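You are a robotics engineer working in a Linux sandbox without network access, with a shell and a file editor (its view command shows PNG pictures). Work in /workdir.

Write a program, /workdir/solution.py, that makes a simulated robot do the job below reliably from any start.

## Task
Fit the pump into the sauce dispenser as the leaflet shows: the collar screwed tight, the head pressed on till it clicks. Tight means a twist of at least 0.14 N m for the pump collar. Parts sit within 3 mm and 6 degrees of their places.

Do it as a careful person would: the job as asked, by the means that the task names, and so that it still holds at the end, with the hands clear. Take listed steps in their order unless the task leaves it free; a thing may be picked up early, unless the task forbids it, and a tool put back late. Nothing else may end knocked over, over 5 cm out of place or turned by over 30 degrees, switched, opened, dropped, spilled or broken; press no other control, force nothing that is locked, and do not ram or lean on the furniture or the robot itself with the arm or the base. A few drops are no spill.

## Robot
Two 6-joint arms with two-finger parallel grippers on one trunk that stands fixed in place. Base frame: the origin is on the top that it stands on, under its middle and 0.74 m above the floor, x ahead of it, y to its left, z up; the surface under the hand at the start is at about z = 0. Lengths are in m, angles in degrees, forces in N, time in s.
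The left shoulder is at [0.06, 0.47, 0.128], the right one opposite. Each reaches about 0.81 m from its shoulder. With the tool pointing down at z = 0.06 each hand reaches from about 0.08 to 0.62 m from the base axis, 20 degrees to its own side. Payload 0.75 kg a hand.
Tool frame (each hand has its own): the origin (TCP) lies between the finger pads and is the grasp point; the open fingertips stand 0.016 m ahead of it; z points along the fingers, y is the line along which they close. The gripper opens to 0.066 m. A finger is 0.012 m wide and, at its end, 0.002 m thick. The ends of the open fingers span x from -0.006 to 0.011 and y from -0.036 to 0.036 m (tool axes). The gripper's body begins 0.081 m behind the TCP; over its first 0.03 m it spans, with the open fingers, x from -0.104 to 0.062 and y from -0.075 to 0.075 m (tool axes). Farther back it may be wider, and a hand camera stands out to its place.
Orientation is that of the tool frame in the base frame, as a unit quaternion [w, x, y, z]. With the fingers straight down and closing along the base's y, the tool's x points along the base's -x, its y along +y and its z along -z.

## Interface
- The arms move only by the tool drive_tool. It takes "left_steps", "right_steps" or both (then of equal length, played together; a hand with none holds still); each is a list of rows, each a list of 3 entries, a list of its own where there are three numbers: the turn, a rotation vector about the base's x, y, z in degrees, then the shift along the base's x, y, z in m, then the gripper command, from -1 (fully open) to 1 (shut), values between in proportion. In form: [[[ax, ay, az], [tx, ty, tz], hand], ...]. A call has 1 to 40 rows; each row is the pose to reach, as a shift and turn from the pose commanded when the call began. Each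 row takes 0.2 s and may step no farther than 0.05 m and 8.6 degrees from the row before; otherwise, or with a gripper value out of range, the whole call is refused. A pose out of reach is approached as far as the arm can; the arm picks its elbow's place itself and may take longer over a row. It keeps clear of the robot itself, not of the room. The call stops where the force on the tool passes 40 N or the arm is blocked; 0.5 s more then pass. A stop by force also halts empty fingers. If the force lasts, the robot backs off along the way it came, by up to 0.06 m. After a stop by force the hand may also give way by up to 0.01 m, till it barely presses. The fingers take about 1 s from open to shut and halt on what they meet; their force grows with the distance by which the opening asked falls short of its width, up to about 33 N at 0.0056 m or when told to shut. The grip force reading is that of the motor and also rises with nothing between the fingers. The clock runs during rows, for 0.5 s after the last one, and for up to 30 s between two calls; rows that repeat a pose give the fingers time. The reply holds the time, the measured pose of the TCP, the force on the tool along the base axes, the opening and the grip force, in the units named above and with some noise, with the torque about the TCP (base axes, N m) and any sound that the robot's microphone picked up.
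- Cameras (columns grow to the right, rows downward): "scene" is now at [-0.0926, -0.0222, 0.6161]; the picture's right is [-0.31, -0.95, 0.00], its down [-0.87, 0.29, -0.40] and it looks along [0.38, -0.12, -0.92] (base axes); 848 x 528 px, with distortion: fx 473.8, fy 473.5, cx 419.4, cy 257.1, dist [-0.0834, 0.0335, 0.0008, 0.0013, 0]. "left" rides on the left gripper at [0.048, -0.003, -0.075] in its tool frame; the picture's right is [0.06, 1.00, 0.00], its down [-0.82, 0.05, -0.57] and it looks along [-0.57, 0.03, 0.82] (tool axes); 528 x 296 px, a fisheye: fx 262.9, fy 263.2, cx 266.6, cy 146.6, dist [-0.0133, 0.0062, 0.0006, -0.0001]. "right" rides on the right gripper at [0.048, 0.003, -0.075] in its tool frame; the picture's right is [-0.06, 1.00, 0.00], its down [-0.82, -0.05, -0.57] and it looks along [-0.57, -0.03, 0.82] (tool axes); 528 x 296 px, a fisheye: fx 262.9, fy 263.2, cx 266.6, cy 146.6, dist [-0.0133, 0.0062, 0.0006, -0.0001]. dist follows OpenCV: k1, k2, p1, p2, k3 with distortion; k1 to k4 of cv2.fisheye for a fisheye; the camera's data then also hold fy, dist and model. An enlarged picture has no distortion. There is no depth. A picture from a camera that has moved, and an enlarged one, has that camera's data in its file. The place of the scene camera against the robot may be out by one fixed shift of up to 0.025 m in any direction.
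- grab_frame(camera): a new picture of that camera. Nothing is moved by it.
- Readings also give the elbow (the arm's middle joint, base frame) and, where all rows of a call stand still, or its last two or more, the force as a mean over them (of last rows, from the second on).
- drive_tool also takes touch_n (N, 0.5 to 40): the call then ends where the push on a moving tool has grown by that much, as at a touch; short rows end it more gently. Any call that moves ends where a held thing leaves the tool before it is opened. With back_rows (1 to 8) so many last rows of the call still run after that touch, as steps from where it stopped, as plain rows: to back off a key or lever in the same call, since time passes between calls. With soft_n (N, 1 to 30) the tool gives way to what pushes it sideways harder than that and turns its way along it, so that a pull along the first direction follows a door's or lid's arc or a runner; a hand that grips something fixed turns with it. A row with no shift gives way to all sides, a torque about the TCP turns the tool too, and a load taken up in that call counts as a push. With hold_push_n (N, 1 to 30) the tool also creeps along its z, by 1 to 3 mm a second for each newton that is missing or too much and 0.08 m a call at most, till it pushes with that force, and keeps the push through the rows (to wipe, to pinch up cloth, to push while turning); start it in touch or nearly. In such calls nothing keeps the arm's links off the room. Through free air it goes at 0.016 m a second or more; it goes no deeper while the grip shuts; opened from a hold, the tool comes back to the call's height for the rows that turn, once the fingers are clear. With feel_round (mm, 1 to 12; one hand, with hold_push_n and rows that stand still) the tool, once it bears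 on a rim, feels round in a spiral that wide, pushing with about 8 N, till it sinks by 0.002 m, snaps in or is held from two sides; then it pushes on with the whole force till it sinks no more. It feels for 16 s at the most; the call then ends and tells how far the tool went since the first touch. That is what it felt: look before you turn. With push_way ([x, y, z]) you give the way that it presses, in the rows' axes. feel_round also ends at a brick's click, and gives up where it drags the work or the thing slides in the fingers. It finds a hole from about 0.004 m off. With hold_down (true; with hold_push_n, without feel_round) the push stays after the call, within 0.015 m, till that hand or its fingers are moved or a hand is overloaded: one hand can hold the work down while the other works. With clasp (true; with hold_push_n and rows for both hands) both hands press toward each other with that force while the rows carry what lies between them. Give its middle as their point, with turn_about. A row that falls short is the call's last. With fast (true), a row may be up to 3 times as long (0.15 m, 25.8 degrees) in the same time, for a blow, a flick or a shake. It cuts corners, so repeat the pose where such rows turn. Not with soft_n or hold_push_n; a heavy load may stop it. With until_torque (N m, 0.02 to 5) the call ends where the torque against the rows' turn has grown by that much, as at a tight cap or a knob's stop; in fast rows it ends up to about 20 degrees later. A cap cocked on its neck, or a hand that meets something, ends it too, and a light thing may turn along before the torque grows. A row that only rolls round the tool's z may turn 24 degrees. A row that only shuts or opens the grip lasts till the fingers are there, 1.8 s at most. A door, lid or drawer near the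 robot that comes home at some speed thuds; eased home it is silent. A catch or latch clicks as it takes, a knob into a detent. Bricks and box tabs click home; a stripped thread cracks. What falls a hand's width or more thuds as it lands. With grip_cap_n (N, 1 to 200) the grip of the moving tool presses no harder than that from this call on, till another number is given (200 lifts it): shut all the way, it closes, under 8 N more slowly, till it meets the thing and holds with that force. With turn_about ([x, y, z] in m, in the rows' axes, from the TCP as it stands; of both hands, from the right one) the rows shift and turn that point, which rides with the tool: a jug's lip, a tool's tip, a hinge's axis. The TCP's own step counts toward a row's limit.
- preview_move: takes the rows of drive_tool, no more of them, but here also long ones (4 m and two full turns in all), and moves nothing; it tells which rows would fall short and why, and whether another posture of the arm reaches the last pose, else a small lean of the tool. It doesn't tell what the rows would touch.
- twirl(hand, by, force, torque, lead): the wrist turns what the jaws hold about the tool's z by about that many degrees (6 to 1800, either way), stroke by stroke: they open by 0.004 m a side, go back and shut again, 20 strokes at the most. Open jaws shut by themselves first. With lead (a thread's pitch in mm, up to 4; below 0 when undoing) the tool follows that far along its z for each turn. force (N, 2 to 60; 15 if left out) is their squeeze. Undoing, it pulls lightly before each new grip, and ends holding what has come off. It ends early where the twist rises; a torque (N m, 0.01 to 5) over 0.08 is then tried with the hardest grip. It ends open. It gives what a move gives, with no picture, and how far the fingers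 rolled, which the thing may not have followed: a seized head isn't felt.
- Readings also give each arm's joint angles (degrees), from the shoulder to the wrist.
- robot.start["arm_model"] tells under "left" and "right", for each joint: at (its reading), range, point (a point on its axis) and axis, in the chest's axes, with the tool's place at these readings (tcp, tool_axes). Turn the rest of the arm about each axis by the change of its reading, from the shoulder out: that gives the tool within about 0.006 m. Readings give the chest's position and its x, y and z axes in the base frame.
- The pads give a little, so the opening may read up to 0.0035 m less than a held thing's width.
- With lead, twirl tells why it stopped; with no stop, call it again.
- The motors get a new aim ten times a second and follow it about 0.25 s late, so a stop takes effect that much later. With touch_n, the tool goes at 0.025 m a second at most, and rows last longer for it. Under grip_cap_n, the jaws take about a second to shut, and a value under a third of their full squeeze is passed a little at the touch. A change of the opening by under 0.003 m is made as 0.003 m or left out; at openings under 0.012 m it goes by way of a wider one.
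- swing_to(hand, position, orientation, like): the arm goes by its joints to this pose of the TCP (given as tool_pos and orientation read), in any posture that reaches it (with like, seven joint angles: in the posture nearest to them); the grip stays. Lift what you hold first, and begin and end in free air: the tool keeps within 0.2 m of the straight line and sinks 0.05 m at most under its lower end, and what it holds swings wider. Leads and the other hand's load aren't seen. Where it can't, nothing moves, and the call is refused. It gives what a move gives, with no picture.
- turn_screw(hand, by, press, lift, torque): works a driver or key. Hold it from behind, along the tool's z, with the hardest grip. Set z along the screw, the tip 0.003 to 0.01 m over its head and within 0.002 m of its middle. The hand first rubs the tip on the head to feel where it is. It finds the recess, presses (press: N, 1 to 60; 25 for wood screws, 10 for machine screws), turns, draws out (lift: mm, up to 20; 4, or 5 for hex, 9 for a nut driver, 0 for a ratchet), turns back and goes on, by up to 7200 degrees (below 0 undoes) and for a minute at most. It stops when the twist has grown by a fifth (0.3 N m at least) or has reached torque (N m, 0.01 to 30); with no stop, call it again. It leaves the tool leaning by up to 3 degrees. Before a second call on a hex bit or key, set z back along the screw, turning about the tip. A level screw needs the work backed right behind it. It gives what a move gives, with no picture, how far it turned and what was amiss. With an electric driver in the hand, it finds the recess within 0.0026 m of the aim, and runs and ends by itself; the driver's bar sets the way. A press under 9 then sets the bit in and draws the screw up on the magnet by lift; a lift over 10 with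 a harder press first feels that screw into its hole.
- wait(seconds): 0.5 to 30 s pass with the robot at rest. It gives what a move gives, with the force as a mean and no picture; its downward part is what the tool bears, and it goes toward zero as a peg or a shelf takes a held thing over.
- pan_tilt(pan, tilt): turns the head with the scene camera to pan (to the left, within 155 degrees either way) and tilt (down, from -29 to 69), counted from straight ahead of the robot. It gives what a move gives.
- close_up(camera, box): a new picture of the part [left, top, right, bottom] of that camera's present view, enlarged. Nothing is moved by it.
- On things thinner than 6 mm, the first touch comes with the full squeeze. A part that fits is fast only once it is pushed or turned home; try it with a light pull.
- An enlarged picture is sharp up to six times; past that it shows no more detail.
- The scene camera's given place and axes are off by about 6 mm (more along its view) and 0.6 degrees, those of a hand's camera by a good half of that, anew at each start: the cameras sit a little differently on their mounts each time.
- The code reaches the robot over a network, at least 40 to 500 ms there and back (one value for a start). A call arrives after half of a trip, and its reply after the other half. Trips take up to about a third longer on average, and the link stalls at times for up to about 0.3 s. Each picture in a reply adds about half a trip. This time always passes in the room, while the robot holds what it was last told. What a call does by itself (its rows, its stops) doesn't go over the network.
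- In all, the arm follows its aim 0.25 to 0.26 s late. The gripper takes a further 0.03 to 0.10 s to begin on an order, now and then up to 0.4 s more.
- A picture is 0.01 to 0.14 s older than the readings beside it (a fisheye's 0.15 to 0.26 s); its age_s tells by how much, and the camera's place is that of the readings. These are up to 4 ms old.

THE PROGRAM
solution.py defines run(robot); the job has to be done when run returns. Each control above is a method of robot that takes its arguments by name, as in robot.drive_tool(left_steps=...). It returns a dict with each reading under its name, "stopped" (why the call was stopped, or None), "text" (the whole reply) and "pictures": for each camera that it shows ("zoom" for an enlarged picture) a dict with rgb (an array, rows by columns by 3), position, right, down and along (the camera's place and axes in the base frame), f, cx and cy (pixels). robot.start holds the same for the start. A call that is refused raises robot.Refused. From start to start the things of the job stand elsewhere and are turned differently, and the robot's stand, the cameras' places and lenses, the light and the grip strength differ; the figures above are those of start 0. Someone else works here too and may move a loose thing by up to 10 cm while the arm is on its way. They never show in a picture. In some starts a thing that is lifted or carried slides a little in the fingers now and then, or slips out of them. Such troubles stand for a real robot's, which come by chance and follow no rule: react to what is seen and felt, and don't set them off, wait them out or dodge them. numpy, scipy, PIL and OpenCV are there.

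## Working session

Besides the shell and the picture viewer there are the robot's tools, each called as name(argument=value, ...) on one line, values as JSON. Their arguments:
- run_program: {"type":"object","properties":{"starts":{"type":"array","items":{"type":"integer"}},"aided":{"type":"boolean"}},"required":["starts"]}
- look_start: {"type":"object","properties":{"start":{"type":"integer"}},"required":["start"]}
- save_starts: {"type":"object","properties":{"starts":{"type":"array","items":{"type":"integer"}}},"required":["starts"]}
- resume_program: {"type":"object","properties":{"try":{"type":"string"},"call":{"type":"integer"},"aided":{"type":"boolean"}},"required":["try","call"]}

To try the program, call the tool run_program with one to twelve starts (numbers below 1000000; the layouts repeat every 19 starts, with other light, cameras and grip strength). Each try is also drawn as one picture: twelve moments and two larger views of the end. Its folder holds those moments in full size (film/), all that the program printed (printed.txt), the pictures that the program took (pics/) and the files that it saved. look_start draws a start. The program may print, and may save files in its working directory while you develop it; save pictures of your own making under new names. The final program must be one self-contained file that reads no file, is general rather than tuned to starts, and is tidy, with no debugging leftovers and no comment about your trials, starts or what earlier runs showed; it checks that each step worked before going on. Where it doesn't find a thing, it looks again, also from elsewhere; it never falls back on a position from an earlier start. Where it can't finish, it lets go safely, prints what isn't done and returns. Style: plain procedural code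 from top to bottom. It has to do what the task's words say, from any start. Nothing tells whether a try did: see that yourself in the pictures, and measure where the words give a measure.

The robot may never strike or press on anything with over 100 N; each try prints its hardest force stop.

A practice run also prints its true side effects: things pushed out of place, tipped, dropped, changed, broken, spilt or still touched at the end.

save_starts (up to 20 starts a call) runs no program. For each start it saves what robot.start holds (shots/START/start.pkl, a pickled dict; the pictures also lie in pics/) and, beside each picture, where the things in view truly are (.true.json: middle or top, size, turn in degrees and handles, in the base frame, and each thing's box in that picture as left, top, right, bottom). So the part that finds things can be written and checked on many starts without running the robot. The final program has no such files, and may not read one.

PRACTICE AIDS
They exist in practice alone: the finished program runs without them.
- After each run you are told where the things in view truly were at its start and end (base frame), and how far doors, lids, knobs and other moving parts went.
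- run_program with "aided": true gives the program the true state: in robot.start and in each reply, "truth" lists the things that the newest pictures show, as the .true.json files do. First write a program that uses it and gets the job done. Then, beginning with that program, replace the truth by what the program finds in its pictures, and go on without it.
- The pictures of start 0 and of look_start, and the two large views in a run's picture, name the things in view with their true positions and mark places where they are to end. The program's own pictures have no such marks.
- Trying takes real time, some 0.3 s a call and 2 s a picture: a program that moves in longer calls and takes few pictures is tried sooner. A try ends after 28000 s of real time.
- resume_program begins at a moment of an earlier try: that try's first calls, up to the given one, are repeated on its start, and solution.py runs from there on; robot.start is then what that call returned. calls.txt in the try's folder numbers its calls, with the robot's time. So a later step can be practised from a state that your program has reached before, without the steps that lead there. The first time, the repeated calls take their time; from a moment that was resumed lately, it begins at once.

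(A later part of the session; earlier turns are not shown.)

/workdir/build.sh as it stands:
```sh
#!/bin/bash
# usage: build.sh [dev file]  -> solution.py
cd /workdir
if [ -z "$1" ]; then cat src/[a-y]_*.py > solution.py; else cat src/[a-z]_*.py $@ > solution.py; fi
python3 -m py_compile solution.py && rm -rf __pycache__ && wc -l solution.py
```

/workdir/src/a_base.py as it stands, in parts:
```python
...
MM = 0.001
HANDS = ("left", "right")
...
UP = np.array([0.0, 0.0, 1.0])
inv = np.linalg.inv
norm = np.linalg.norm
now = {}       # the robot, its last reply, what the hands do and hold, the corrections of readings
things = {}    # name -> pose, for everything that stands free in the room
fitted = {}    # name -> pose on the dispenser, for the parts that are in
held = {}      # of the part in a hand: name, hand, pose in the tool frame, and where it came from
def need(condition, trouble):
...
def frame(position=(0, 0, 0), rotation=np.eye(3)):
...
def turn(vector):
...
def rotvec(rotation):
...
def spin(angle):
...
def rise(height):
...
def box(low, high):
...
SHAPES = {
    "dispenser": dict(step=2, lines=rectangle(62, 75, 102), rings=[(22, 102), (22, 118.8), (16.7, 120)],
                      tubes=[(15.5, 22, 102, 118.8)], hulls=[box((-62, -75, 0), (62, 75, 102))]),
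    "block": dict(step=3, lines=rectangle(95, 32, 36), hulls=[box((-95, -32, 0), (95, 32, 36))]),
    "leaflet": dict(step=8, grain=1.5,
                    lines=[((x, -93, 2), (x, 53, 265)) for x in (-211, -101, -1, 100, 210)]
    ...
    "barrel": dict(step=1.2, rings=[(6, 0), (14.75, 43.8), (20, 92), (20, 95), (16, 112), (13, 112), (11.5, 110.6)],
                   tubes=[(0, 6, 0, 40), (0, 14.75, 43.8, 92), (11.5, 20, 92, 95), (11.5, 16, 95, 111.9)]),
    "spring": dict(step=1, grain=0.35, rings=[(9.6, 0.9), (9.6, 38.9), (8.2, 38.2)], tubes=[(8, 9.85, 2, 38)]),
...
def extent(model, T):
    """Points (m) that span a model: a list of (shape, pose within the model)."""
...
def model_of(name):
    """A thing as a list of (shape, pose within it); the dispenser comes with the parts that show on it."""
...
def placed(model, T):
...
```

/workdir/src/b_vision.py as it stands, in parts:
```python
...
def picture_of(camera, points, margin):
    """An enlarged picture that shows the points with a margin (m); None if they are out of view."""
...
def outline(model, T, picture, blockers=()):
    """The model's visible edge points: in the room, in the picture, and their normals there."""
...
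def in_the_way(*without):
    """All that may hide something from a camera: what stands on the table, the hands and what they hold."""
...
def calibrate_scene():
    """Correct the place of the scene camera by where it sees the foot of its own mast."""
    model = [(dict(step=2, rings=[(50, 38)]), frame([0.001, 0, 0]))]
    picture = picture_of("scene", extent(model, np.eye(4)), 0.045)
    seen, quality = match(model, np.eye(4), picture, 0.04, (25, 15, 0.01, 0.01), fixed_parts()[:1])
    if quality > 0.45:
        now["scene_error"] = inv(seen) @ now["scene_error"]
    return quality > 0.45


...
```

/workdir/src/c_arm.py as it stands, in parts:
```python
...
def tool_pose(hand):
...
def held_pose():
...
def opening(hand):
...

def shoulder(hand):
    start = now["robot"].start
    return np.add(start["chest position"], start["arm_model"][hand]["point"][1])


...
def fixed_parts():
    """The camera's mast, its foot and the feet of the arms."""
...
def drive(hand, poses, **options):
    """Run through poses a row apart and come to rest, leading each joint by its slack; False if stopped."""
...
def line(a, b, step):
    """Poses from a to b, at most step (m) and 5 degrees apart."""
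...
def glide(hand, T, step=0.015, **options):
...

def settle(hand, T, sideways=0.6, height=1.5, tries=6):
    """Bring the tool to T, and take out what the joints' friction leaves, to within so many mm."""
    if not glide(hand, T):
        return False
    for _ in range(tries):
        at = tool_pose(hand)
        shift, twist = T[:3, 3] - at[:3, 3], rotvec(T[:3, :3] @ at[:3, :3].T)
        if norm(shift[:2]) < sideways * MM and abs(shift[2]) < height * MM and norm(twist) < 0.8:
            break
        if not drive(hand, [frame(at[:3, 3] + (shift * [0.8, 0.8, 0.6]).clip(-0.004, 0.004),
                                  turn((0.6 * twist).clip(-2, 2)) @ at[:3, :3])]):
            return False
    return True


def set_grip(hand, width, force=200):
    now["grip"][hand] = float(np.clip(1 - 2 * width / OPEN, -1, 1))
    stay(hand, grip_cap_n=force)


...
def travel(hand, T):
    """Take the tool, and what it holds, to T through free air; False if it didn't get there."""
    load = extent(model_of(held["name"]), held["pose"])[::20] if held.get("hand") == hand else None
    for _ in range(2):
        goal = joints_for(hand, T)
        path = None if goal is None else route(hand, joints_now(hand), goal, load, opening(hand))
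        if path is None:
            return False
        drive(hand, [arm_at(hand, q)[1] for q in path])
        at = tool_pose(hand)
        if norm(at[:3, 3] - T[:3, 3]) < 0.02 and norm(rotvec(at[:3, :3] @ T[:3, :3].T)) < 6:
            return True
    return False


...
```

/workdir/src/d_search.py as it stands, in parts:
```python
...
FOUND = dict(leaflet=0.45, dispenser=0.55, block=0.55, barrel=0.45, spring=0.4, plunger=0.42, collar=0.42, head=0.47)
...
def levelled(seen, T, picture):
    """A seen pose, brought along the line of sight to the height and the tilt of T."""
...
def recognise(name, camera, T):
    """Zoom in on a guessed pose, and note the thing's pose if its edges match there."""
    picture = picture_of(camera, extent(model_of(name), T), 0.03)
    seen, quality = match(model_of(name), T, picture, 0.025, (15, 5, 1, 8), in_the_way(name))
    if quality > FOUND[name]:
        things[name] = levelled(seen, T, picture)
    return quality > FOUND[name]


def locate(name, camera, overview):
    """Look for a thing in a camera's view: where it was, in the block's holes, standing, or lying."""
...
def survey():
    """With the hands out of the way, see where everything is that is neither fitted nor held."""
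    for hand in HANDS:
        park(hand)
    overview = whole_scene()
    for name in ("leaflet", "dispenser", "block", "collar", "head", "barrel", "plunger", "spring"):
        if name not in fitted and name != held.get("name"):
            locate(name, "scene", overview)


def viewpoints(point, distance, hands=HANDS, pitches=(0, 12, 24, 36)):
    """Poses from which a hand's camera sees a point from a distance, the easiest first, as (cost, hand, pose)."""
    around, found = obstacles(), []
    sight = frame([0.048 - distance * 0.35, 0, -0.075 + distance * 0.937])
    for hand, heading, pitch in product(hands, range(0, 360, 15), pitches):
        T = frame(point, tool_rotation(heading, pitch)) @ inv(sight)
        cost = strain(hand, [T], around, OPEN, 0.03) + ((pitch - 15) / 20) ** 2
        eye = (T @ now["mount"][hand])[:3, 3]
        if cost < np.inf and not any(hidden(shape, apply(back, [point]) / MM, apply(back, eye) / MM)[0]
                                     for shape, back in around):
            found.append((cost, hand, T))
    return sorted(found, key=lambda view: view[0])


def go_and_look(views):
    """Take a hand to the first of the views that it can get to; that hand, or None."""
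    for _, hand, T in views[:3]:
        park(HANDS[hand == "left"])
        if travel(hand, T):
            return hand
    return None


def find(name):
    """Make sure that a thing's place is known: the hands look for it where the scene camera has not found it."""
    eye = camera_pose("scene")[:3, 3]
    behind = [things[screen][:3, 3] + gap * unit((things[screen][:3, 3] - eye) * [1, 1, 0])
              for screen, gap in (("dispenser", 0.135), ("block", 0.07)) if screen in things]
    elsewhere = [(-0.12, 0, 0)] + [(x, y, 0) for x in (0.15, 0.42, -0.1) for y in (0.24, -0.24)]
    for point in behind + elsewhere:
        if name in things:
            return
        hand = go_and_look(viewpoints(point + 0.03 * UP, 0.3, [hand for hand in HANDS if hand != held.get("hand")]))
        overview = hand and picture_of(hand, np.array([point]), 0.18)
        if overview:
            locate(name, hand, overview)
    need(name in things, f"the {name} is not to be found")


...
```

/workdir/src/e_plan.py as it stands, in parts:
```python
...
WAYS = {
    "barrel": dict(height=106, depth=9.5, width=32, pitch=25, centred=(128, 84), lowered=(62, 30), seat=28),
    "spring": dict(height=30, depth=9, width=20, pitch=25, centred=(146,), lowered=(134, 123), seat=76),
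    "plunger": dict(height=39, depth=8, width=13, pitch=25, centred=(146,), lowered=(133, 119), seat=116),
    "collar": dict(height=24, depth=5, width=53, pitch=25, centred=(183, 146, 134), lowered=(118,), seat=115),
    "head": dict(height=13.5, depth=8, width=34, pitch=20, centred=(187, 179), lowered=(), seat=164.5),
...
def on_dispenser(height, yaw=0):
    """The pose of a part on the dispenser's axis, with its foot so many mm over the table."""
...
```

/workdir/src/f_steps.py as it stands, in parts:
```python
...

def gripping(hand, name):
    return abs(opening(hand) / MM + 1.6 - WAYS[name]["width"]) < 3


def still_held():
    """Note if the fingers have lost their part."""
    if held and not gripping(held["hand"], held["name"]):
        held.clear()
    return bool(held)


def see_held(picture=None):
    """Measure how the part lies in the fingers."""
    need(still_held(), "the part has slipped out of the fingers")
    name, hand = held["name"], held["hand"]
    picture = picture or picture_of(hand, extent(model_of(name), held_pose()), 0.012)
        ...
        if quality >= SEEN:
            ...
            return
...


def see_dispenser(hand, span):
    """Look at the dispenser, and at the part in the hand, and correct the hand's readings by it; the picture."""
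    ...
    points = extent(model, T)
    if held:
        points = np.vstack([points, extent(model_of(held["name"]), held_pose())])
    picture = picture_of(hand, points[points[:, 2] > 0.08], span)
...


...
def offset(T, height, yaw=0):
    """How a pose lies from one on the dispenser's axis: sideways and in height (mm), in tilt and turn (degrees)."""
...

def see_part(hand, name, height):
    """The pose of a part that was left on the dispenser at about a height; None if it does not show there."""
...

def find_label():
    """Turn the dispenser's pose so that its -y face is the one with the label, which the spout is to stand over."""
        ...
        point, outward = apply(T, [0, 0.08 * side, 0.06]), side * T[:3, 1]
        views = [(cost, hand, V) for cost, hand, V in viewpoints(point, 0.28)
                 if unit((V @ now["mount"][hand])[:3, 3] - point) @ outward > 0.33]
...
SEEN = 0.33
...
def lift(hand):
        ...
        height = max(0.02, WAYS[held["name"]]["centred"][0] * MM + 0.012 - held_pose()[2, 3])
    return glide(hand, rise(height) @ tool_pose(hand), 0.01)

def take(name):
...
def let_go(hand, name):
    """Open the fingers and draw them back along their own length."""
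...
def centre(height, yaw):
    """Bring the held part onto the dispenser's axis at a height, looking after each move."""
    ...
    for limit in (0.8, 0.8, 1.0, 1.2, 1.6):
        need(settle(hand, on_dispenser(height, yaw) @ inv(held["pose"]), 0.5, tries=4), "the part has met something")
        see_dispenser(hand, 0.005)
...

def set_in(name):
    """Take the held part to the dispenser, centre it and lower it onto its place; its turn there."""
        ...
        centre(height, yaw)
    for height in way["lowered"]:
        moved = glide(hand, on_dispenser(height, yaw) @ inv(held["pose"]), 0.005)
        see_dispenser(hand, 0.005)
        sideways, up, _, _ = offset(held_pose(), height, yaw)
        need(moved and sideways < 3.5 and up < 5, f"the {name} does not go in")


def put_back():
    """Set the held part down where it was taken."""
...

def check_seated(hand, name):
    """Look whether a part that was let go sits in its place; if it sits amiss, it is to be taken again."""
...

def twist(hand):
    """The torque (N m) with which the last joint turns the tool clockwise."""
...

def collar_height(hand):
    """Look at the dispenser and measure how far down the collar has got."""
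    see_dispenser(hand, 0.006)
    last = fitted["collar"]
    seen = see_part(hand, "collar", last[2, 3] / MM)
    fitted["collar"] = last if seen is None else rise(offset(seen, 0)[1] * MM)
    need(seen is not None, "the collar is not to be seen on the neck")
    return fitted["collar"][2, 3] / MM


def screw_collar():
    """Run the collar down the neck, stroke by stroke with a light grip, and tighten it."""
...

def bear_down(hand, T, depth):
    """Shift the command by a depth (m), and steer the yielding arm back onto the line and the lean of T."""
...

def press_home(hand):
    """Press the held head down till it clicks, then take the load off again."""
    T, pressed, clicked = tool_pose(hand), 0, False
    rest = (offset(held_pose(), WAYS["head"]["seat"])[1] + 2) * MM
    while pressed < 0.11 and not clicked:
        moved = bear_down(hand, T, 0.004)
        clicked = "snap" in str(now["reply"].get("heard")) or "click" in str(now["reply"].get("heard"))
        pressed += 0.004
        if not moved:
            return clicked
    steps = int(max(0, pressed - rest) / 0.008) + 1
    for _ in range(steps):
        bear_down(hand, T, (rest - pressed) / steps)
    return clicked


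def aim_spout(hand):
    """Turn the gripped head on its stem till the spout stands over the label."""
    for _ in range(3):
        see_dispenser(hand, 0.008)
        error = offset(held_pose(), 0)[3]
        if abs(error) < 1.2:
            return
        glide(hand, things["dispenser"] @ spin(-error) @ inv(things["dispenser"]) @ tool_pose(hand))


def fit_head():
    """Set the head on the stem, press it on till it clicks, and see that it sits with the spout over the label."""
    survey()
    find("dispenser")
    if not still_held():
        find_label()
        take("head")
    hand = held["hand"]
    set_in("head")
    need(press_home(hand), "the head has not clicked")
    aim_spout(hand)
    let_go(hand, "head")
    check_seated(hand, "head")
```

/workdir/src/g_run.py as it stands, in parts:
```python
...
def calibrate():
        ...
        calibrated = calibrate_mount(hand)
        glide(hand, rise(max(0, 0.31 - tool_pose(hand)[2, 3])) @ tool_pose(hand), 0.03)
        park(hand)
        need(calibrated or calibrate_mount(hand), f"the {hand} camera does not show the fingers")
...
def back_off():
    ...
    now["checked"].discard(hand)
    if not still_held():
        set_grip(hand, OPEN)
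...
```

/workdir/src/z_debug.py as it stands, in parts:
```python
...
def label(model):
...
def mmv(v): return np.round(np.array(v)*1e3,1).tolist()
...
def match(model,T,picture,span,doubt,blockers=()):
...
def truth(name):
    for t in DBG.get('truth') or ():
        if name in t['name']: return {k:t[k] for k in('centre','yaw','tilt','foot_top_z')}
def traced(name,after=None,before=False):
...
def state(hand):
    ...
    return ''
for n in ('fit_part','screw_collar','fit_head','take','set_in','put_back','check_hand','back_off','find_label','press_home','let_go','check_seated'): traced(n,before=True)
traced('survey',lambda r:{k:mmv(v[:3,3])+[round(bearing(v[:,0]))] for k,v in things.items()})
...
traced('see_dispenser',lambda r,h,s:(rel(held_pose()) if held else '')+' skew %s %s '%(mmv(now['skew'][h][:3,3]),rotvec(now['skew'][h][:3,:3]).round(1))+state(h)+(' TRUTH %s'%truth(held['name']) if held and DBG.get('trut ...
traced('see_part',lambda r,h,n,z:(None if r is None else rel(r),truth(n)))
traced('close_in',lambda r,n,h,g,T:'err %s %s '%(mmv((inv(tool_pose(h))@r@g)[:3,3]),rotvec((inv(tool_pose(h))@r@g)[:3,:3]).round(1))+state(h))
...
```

View /workdir/pics/m.png

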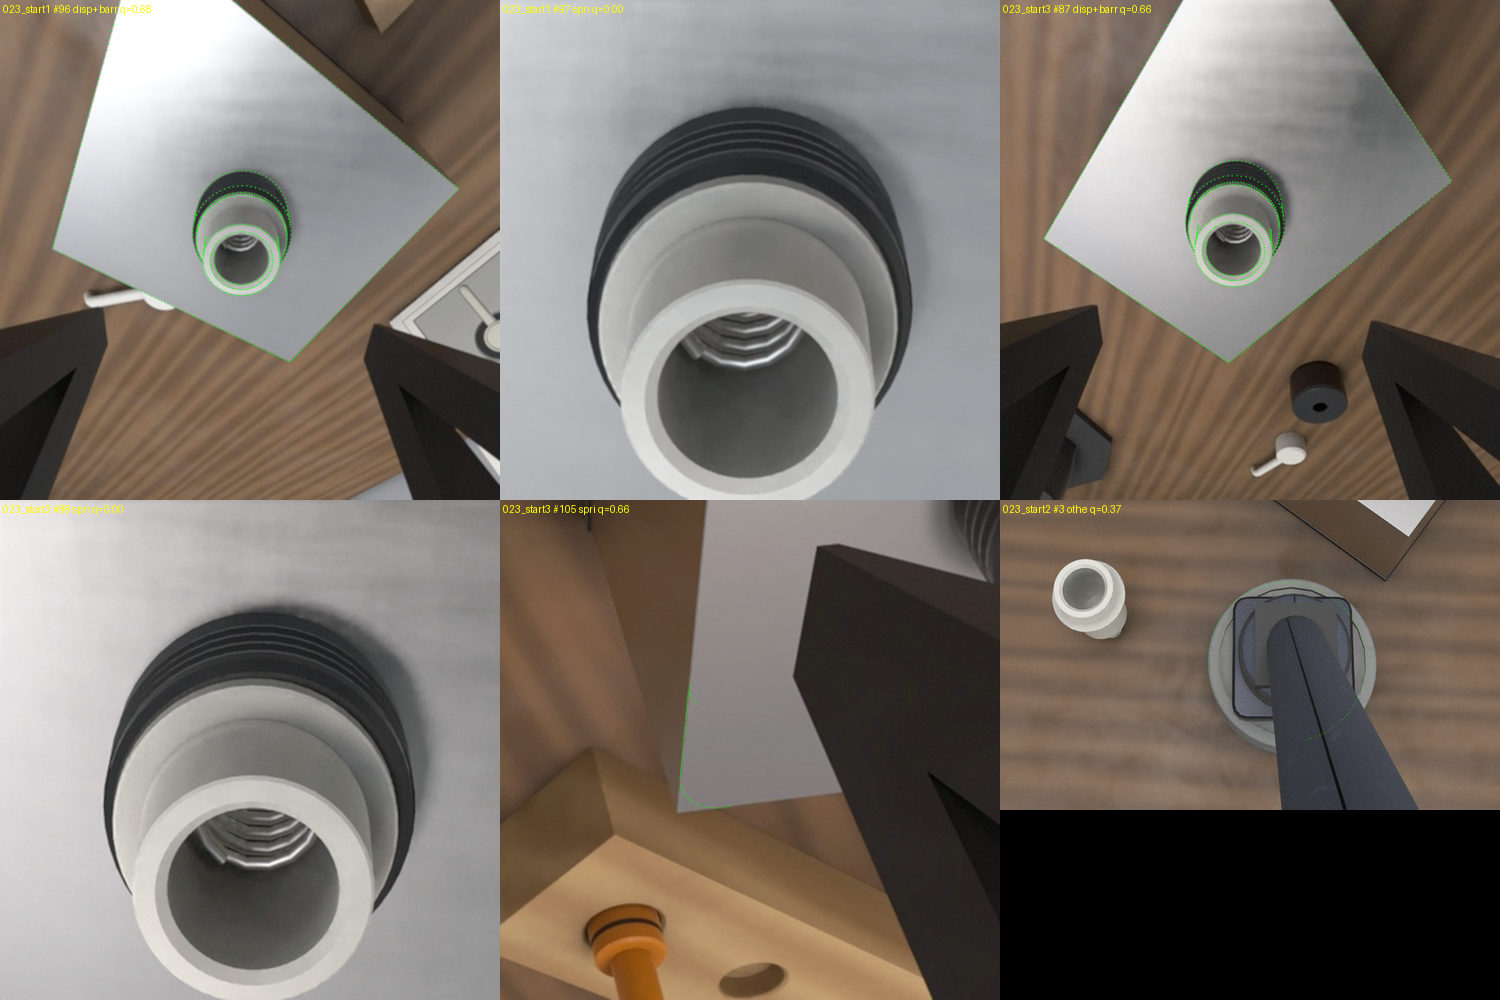

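```bash
cd /workdir; cp -r src bak/src_1; python3 - <<'E'
def sub(p,old,new):
    s=open(p).read(); assert s.count(old)==1,(p,old,s.count(old)); open(p,'w').write(s.replace(old,new))
def between(p,a,b,new):
    s=open(p).read(); i=s.index(a); j=s.index(b,i) if b else len(s); open(p,'w').write(s[:i]+new+s[j:])
A,B,C,D,P,F,G=['src/'+n+'.py' for n in 'a_base b_vision c_arm d_search e_plan f_steps g_run'.split()]
sub(A,'''tubes=[(0, 6, 0, 40), (0, 14.75, 43.8, 92), (11.5, 20, 92, 95), (11.5, 16, 95, 111.9)]),''',
'''tubes=[(0, 6, 0, 40), (0, 14.75, 43.8, 48), (11.5, 14.75, 48, 92), (11.5, 20, 92, 95),
                          (11.5, 16, 95, 111.9)]),''')
sub(B,'''    model = [(dict(step=2, rings=[(50, 38)]), frame([0.001, 0, 0]))]
''','''    model = [(dict(step=2, rings=[(50, 38)], hulls=[box((-60, -60, 0), (-30, 60, 40))]), frame([0.001, 0, 0]))]
''')
sub(B,"0.04, (25, 15, 0.01, 0.01), fixed_parts()[:1])","0.04, (25, 15, 0.01, 0.01))")
between(C,"def settle(","def set_grip",'''def settle(hand, T, sideways=0.6, height=1.5):
    """Bring the tool to T, and take out what the joints' friction leaves, to within so many mm."""
    moved = glide(hand, T)
    for _ in range(5):
        at = tool_pose(hand)
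        shift, twist = T[:3, 3] - at[:3, 3], rotvec(T[:3, :3] @ at[:3, :3].T)
        if not moved or (norm(shift[:2]) < sideways * MM and abs(shift[2]) < height * MM and norm(twist) < 0.7):
            break
        moved = drive(hand, [frame(at[:3, 3] + (0.8 * shift).clip(-0.004, 0.004),
                                   turn((0.7 * twist).clip(-2, 2)) @ at[:3, :3])])
    return moved


def bear_down(hand, T, depth):
    """Lower the command by a depth (m), and steer the yielding arm back onto the line and the lean of T."""
    at = tool_pose(hand)
    goal = frame(at[:3, 3] + (T[:3, 3] - at[:3, 3]) * [0.7, 0.7, 0] - depth * UP, T[:3, :3])
    return drive(hand, line(at, goal, 0.002))


def lower(hand, T):
    """Lower the tool to T by short steps, pushing only lightly on what holds it up, and take that push off again."""
    ahead = 0
    while ahead < 0.012 and tool_pose(hand)[2, 3] > T[2, 3] + 0.0012:
        height = tool_pose(hand)[2, 3]
        depth = min(0.005, height - T[2, 3])
        if not bear_down(hand, T, depth):
            return
        ahead += depth - (height - tool_pose(hand)[2, 3])
    if ahead > 0.004:
        bear_down(hand, T, 0.002 - ahead)


''')
sub(C,'''    load = extent(model_of(held["name"]), held["pose"])[::20] if held.get("hand") == hand else None
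    for _ in range(2):
''','''    for _ in range(2):
        load = extent(model_of(held["name"]), held["pose"])[::20] if holding(hand) else None
''')
sub(C,'''def shoulder(hand):''','''def gripping(hand, name):
    return abs(opening(hand) / MM + 1.6 - WAYS[name]["width"]) < 3


def holding(hand=None):
    """Whether the hand, or either hand, holds a part; a part that the fingers have lost is forgotten."""
    if held and not gripping(held["hand"], held["name"]):
        held.clear()
    return bool(held) and hand in (None, held["hand"])


def shoulder(hand):''')
sub(D,'''    seen, quality = match(model_of(name), T, picture, 0.025, (15, 5, 1, 8), in_the_way(name))
    if quality > FOUND[name]:
        things[name] = levelled(seen, T, picture)
    return quality > FOUND[name]
''','''    model, around = model_of(name), in_the_way(name)
    seen, quality = match(model, T, picture, 0.025, (15, 5, 1, 8), around)
    if quality < FOUND[name] or len(outline(model, seen, picture, around)[0]) < 0.25 * len(extent(model, seen)):
        return False
    things[name] = levelled(seen, T, picture)
    return True
''')
sub(D,'''    for name in ("leaflet", "dispenser", "block", "collar", "head", "barrel", "plunger", "spring"):
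        if name not in fitted and name != held.get("name"):
            locate(name, "scene", overview)
''','''    last = things.get("dispenser")
    locate("leaflet", "scene", overview)
    if not locate("dispenser", "scene", overview):
        things.pop("dispenser", None)
    for name in ("block", "collar", "head", "barrel", "plunger", "spring"):
        if name not in fitted and name != held.get("name"):
            locate(name, "scene", overview)
    find("dispenser")
    if last is None or norm(things["dispenser"][:3, 3] - last[:3, 3]) > 0.006:
        now["checked"].clear()
''')
sub(D,"def viewpoints(point, distance, hands=HANDS, pitches=(0, 12, 24, 36)):","def viewpoints(point, distance, hands, pitches=(0, 12, 24, 36)):")
sub(D,'''def go_and_look(''','''def free_hands():
    return [hand for hand in HANDS if not holding(hand)]


def go_and_look(''')
sub(D,'''[hand for hand in HANDS if hand != held.get("hand")]))''','''free_hands()))''')
between(F,"def gripping(","def see_held",'')
s=open(F).read()
s=s.replace('need(still_held(), "the part','need(holding(), "the part').replace("still_held()","holding()")
open(F,'w').write(s)
sub(F,'''    if held:
        points = np''','''    if holding(hand):
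        points = np''')
sub(F,'''    if held:
        see_held(picture)''','''    if held.get("hand") == hand:
        see_held(picture)''')
sub(F,'''    if holding(hand):
        points = np''','''    if held.get("hand") == hand:
        points = np''')
sub(F,"viewpoints(point, 0.28)","viewpoints(point, 0.28, free_hands())")
sub(F,'''    return glide(hand, rise(height) @ tool_pose(hand), 0.01)''','''    settle(hand, rise(height) @ tool_pose(hand), 4, 3)''')
sub(F,"inv(held[\"pose\"]), 0.5, tries=4), ","inv(held[\"pose\"]), 0.5), ")
between(F,'''    for height in way["lowered"]:''',"def put_back",'''    for height in way["lowered"]:
        sink(height, yaw)


''')
sub(F,"def set_in(name):",'''def sink(height, yaw):
    """Lower the centred part to a height; where it catches, ease it, centre it anew and go on."""
    hand = held["hand"]
    for _ in range(4):
        lower(hand, on_dispenser(height, yaw) @ inv(held["pose"]))
        see_dispenser(hand, 0.005)
        sideways, up, _, _ = offset(held_pose(), height, yaw)
        if up < 3.5 and sideways < 3.5:
            return
        centre(height + up + 3, yaw)
    need(False, "the part does not go in")


def set_in(name):''')
between(F,"def bear_down(","def press_home",'')
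between(F,"def see_part(","def find_label",'''def see_part(hand, name, T):
    """The pose of a part that was left on the dispenser near T; None if it does not show there."""
    around = in_the_way("dispenser") + [(shape, at) for shape, at in placed(model_of("dispenser"), things["dispenser"])
                                        if shape is not SHAPES[name]]
    picture = picture_of(hand, extent(model_of(name), T), 0.015)
    for span, doubt in ((0.006, (1, 6, 1.5, 8)), (0.02, (8, 15, 10, 20))):
        seen, quality = match(model_of(name), T, picture, span, doubt, around)
        if quality >= SEEN:
            return seen
    return None


''')
between(F,"def check_seated(","def twist(",'''def inspect(name, near):
    """See how a fitted part lies: from where the working hand is, if that is near, and else from other sides."""
    T = things["dispenser"] @ fitted[name]
    for hand in [now["hand"]] * near + sorted(HANDS, key=lambda other: other != now["hand"]):
        if near or go_and_look(viewpoints(on_dispenser(150)[:3, 3], 0.16, [hand], (0, 6, 12))):
            see_dispenser(hand, 0.015 if near else 0.03)
            seen = see_part(hand, name, T)
            if seen is not None:
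                return seen
        near = False
    del fitted[name]
    need(False, f"the {name} is not to be seen in its place")


# ---------------------------------------------------------------- the steps

def fit_part(name):
    """Take a part, set it on the dispenser and see that it sits; one that sits amiss is to be taken again."""
    survey()
    seat, fresh = WAYS[name]["seat"], name not in fitted
    if fresh:
        if not holding():
            take(name)
        set_in(name)
        let_go(held["hand"], name)
        fitted[name] = rise(seat * MM)
    seen = inspect(name, fresh and name != "spring")
    sideways, up, tilt, _ = offset(seen, seat)
    if sideways > 2.5 or abs(up) > 3.5 or tilt > 5:
        del fitted[name]
        things[name] = seen
    need(name in fitted, f"the {name} sits amiss")


''')
between(F,"def collar_height(","def screw_collar",'''def collar_height(hand):
    """Look at the dispenser and measure how far down the collar has got."""
    see_dispenser(hand, 0.006)
    seen = see_part(hand, "collar", things["dispenser"] @ fitted["collar"])
    need(seen is not None, "the collar is not to be seen on the neck")
    fitted["collar"] = rise(offset(seen, 0)[1] * MM)
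    return fitted["collar"][2, 3] / MM


''')
between(F,"def press_home(",None,'''def press_home(hand):
    """Press the held head down till it clicks, then take the load off again."""
    T, pressed, clicked = tool_pose(hand), 0, False
    rest = (offset(held_pose(), WAYS["head"]["seat"])[1] + 2) * MM
    while pressed < 0.11 and not clicked:
        moved = bear_down(hand, T, 0.004)
        clicked = "snap" in str(now["reply"].get("heard")) or "click" in str(now["reply"].get("heard"))
        pressed += 0.004
        if not moved:
            return clicked
    steps = int(max(0, pressed - rest) / 0.008) + 1
    for _ in range(steps):
        bear_down(hand, T, (rest - pressed) / steps)
    return clicked


def aim_spout(hand):
    """Turn the gripped head on its stem till the spout stands over the label."""
    for _ in range(3):
        see_dispenser(hand, 0.008)
        error = offset(held_pose(), 0)[3]
        if abs(error) < 1.2:
            return
        glide(hand, things["dispenser"] @ spin(-error) @ inv(things["dispenser"]) @ tool_pose(hand))


def fit_head():
    """Set the head on the stem, press it on till it clicks, and see that it sits with the spout over the label."""
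    survey()
    find_label()
    if not holding():
        take("head")
    hand = held["hand"]
    set_in("head")
    need(press_home(hand), "the head has not clicked")
    aim_spout(hand)
    let_go(hand, "head")
    fitted["head"] = rise(WAYS["head"]["seat"] * MM)
    inspect("head", True)
''')
s=open(G).read().replace("still_held()","holding()").replace('''        glide(hand, rise(max(0, 0.31 - tool_pose(hand)[2, 3])) @ tool_pose(hand), 0.03)
''','')
open(G,'w').write(s)
Z='src/z_debug.py'
sub(Z,"'let_go','check_seated')","'let_go','inspect','sink')")
sub(Z,"traced('see_part',lambda r,h,n,z:","traced('lower',lambda r,h,T:'err %s '%mmv(tool_pose(h)[:3,3]-T[:3,3])+state(h))\ntraced('see_part',lambda r,h,n,z:")
sub(Z,"if name in t['name']: return {k:t[k] for k in('centre','yaw','tilt','foot_top_z')}","if name in t['name']: return [t[k] for k in('centre','yaw','tilt','foot_top_z')]")
E
./build.sh dev/none.py; grep -n "still_held" src/*
```

```text
1498 solution.py
```

run_program(starts=[0,1,2,3], aided=true)

```text
start 0: the program ran to its end; ended at 220 s after 204 calls; force stops 0; side effects: none; picture: runs/027_start0/film.png
truly, at the start (base frame, m): sauce dispenser middle [0.205, -0.024, 0.06], turned -114.0 degrees; pump barrel middle [0.296, 0.135, 0.056], turned -8.0 degrees; pump spring middle [0.136, 0.194, 0.046], turned -64.0 degrees; pump plunger middle [0.162, 0.14, 0.055], turned -64.0 degrees; pump collar middle [0.17, -0.195, 0.019], turned 84.0 degrees; pump head middle [0.075, -0.256, 0.012], turned -94.0 degrees; pump leaflet middle [0.469, 0.251, 0.133], turned -80.0 degrees; pump parts block middle [0.136, 0.194, 0.018], turned -64.0 degrees
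truly, at the end (base frame, m): sauce dispenser middle [0.205, -0.024, 0.06], turned -114.0 degrees; pump barrel middle [0.205, -0.023, 0.084], turned -15.0 degrees; pump spring middle [0.204, -0.025, 0.096], turned -74.0 degrees; pump plunger middle [0.205, -0.023, 0.145], turned -81.0 degrees; pump collar middle [0.17, -0.195, 0.019], turned 84.0 degrees; pump head middle [0.075, -0.256, 0.012], turned -94.0 degrees; pump leaflet middle [0.469, 0.251, 0.133], turned -80.0 degrees
Trouble: the hand can't look at the dispenser.
Trouble: the hand can't look at the dispenser.
Trouble: the hand can't look at the dispenser.
Trouble: the hand can't look at the dispenser.
Trouble: the hand can't look at the dispenser.
Trouble: the hand can't look at the dispenser.
Not done: putting the collar on, screwing the collar tight, pressing the head on.

start 1: the program ran to its end; ended at 301 s after 205 calls; force stops 0; side effects: none; picture: runs/027_start1/film.png
truly, at the start (base frame, m): sauce dispenser middle [0.321, 0.011, 0.06], turned -87.0 degrees; pump barrel middle [0.391, 0.254, 0.056], turned 174.0 degrees; pump spring middle [0.335, 0.194, 0.046], turned -105.0 degrees; pump plunger middle [0.32, 0.136, 0.055], turned -105.0 degrees; pump collar middle [0.197, -0.374, 0.019], turned 153.0 degrees; pump head middle [0.304, -0.121, 0.012], turned -43.0 degrees; pump parts block middle [0.335, 0.194, 0.018], turned -105.0 degrees; pump leaflet middle [0.601, 0.182, 0.133], turned -90.0 degrees
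truly, at the end (base frame, m): sauce dispenser middle [0.321, 0.011, 0.06], turned -87.0 degrees; pump barrel middle [0.321, 0.011, 0.084], turned 157.0 degrees; pump spring middle [0.321, 0.01, 0.096], turned -131.0 degrees; pump plunger middle [0.321, 0.012, 0.145], turned -101.0 degrees; pump collar middle [0.197, -0.374, 0.019], turned 153.0 degrees; pump head middle [0.304, -0.121, 0.012], turned -43.0 degrees; pump parts block middle [0.335, 0.195, 0.018], turned -104.0 degrees
Trouble: the hand can't look at the dispenser.
Trouble: the hand can't look at the dispenser.
Trouble: the hand can't look at the dispenser.
Trouble: the hand can't look at the dispenser.
Trouble: the hand can't look at the dispenser.
Trouble: the hand can't look at the dispenser.
Not done: putting the collar on, screwing the collar tight, pressing the head on.

start 2: the program ran to its end; ended at 471 s after 416 calls; force stops 0; side effects: none; picture: runs/027_start2/film.png
truly, at the start (base frame, m): sauce dispenser middle [0.156, -0.06, 0.06], turned 52.0 degrees; pump barrel middle [0.027, 0.114, 0.056], turned 105.0 degrees; pump spring middle [0.243, 0.188, 0.046], turned -92.0 degrees; pump plunger middle [0.241, 0.128, 0.055], turned -92.0 degrees; pump collar middle [0.34, -0.136, 0.019], turned 126.0 degrees; pump head middle [0.119, -0.252, 0.012], turned 74.0 degrees; pump leaflet middle [0.424, 0.28, 0.133], turned -98.0 degrees; pump parts block middle [0.243, 0.188, 0.018], turned -92.0 degrees
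truly, at the end (base frame, m): sauce dispenser middle [0.156, -0.06, 0.06], turned 52.0 degrees; pump barrel middle [0.157, -0.061, 0.084], turned 111.0 degrees; pump spring middle [0.157, -0.06, 0.096], turned -91.0 degrees; pump plunger middle [0.157, -0.061, 0.145], turned -80.0 degrees; pump collar middle [0.336, -0.14, 0.019], turned 127.0 degrees; pump head middle [0.119, -0.252, 0.012], turned 74.0 degrees; pump leaflet middle [0.424, 0.28, 0.133], turned -98.0 degrees; pump parts block middle [0.243, 0.188, 0.018], turned -92.0 degrees
Trouble: the part can't be centred.
Trouble: the part can't be centred.
Trouble: the part can't be centred.
Trouble: the part can't be centred.
Trouble: the part can't be centred.
Trouble: the part can't be centred.
Not done: putting the collar on, screwing the collar tight, pressing the head on.

start 3: the program ran to its end; ended at 254 s after 227 calls; force stops 0; side effects: none; picture: runs/027_start3/film.png
truly, at the start (base frame, m): sauce dispenser middle [0.2, -0.08, 0.06], turned 157.0 degrees; pump barrel middle [0.296, 0.26, 0.056], turned 175.0 degrees; pump spring middle [0.309, 0.144, 0.046], turned -66.0 degrees; pump plunger middle [0.333, 0.089, 0.055], turned -66.0 degrees; pump collar middle [0.345, -0.256, 0.019], turned 42.0 degrees; pump head middle [0.356, -0.386, 0.012], turned -18.0 degrees; pump parts block middle [0.309, 0.144, 0.018], turned -66.0 degrees; pump leaflet middle [0.529, 0.182, 0.133], turned -97.0 degrees
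truly, at the end (base frame, m): sauce dispenser middle [0.2, -0.08, 0.06], turned 157.0 degrees; pump barrel middle [0.2, -0.08, 0.084], turned 135.0 degrees; pump spring middle [0.201, -0.081, 0.096], turned -113.0 degrees; pump plunger middle [0.201, -0.08, 0.145], turned -82.0 degrees; pump collar middle [0.345, -0.256, 0.019], turned 42.0 degrees; pump head middle [0.356, -0.386, 0.012], turned -18.0 degrees
Trouble: the hand can't look at the dispenser.
Trouble: the hand can't look at the dispenser.
Trouble: the hand can't look at the dispenser.
Trouble: the hand can't look at the dispenser.
Trouble: the hand can't look at the dispenser.
Trouble: the hand can't look at the dispenser.
Not done: putting the collar on, screwing the collar tight, pressing the head on.
```

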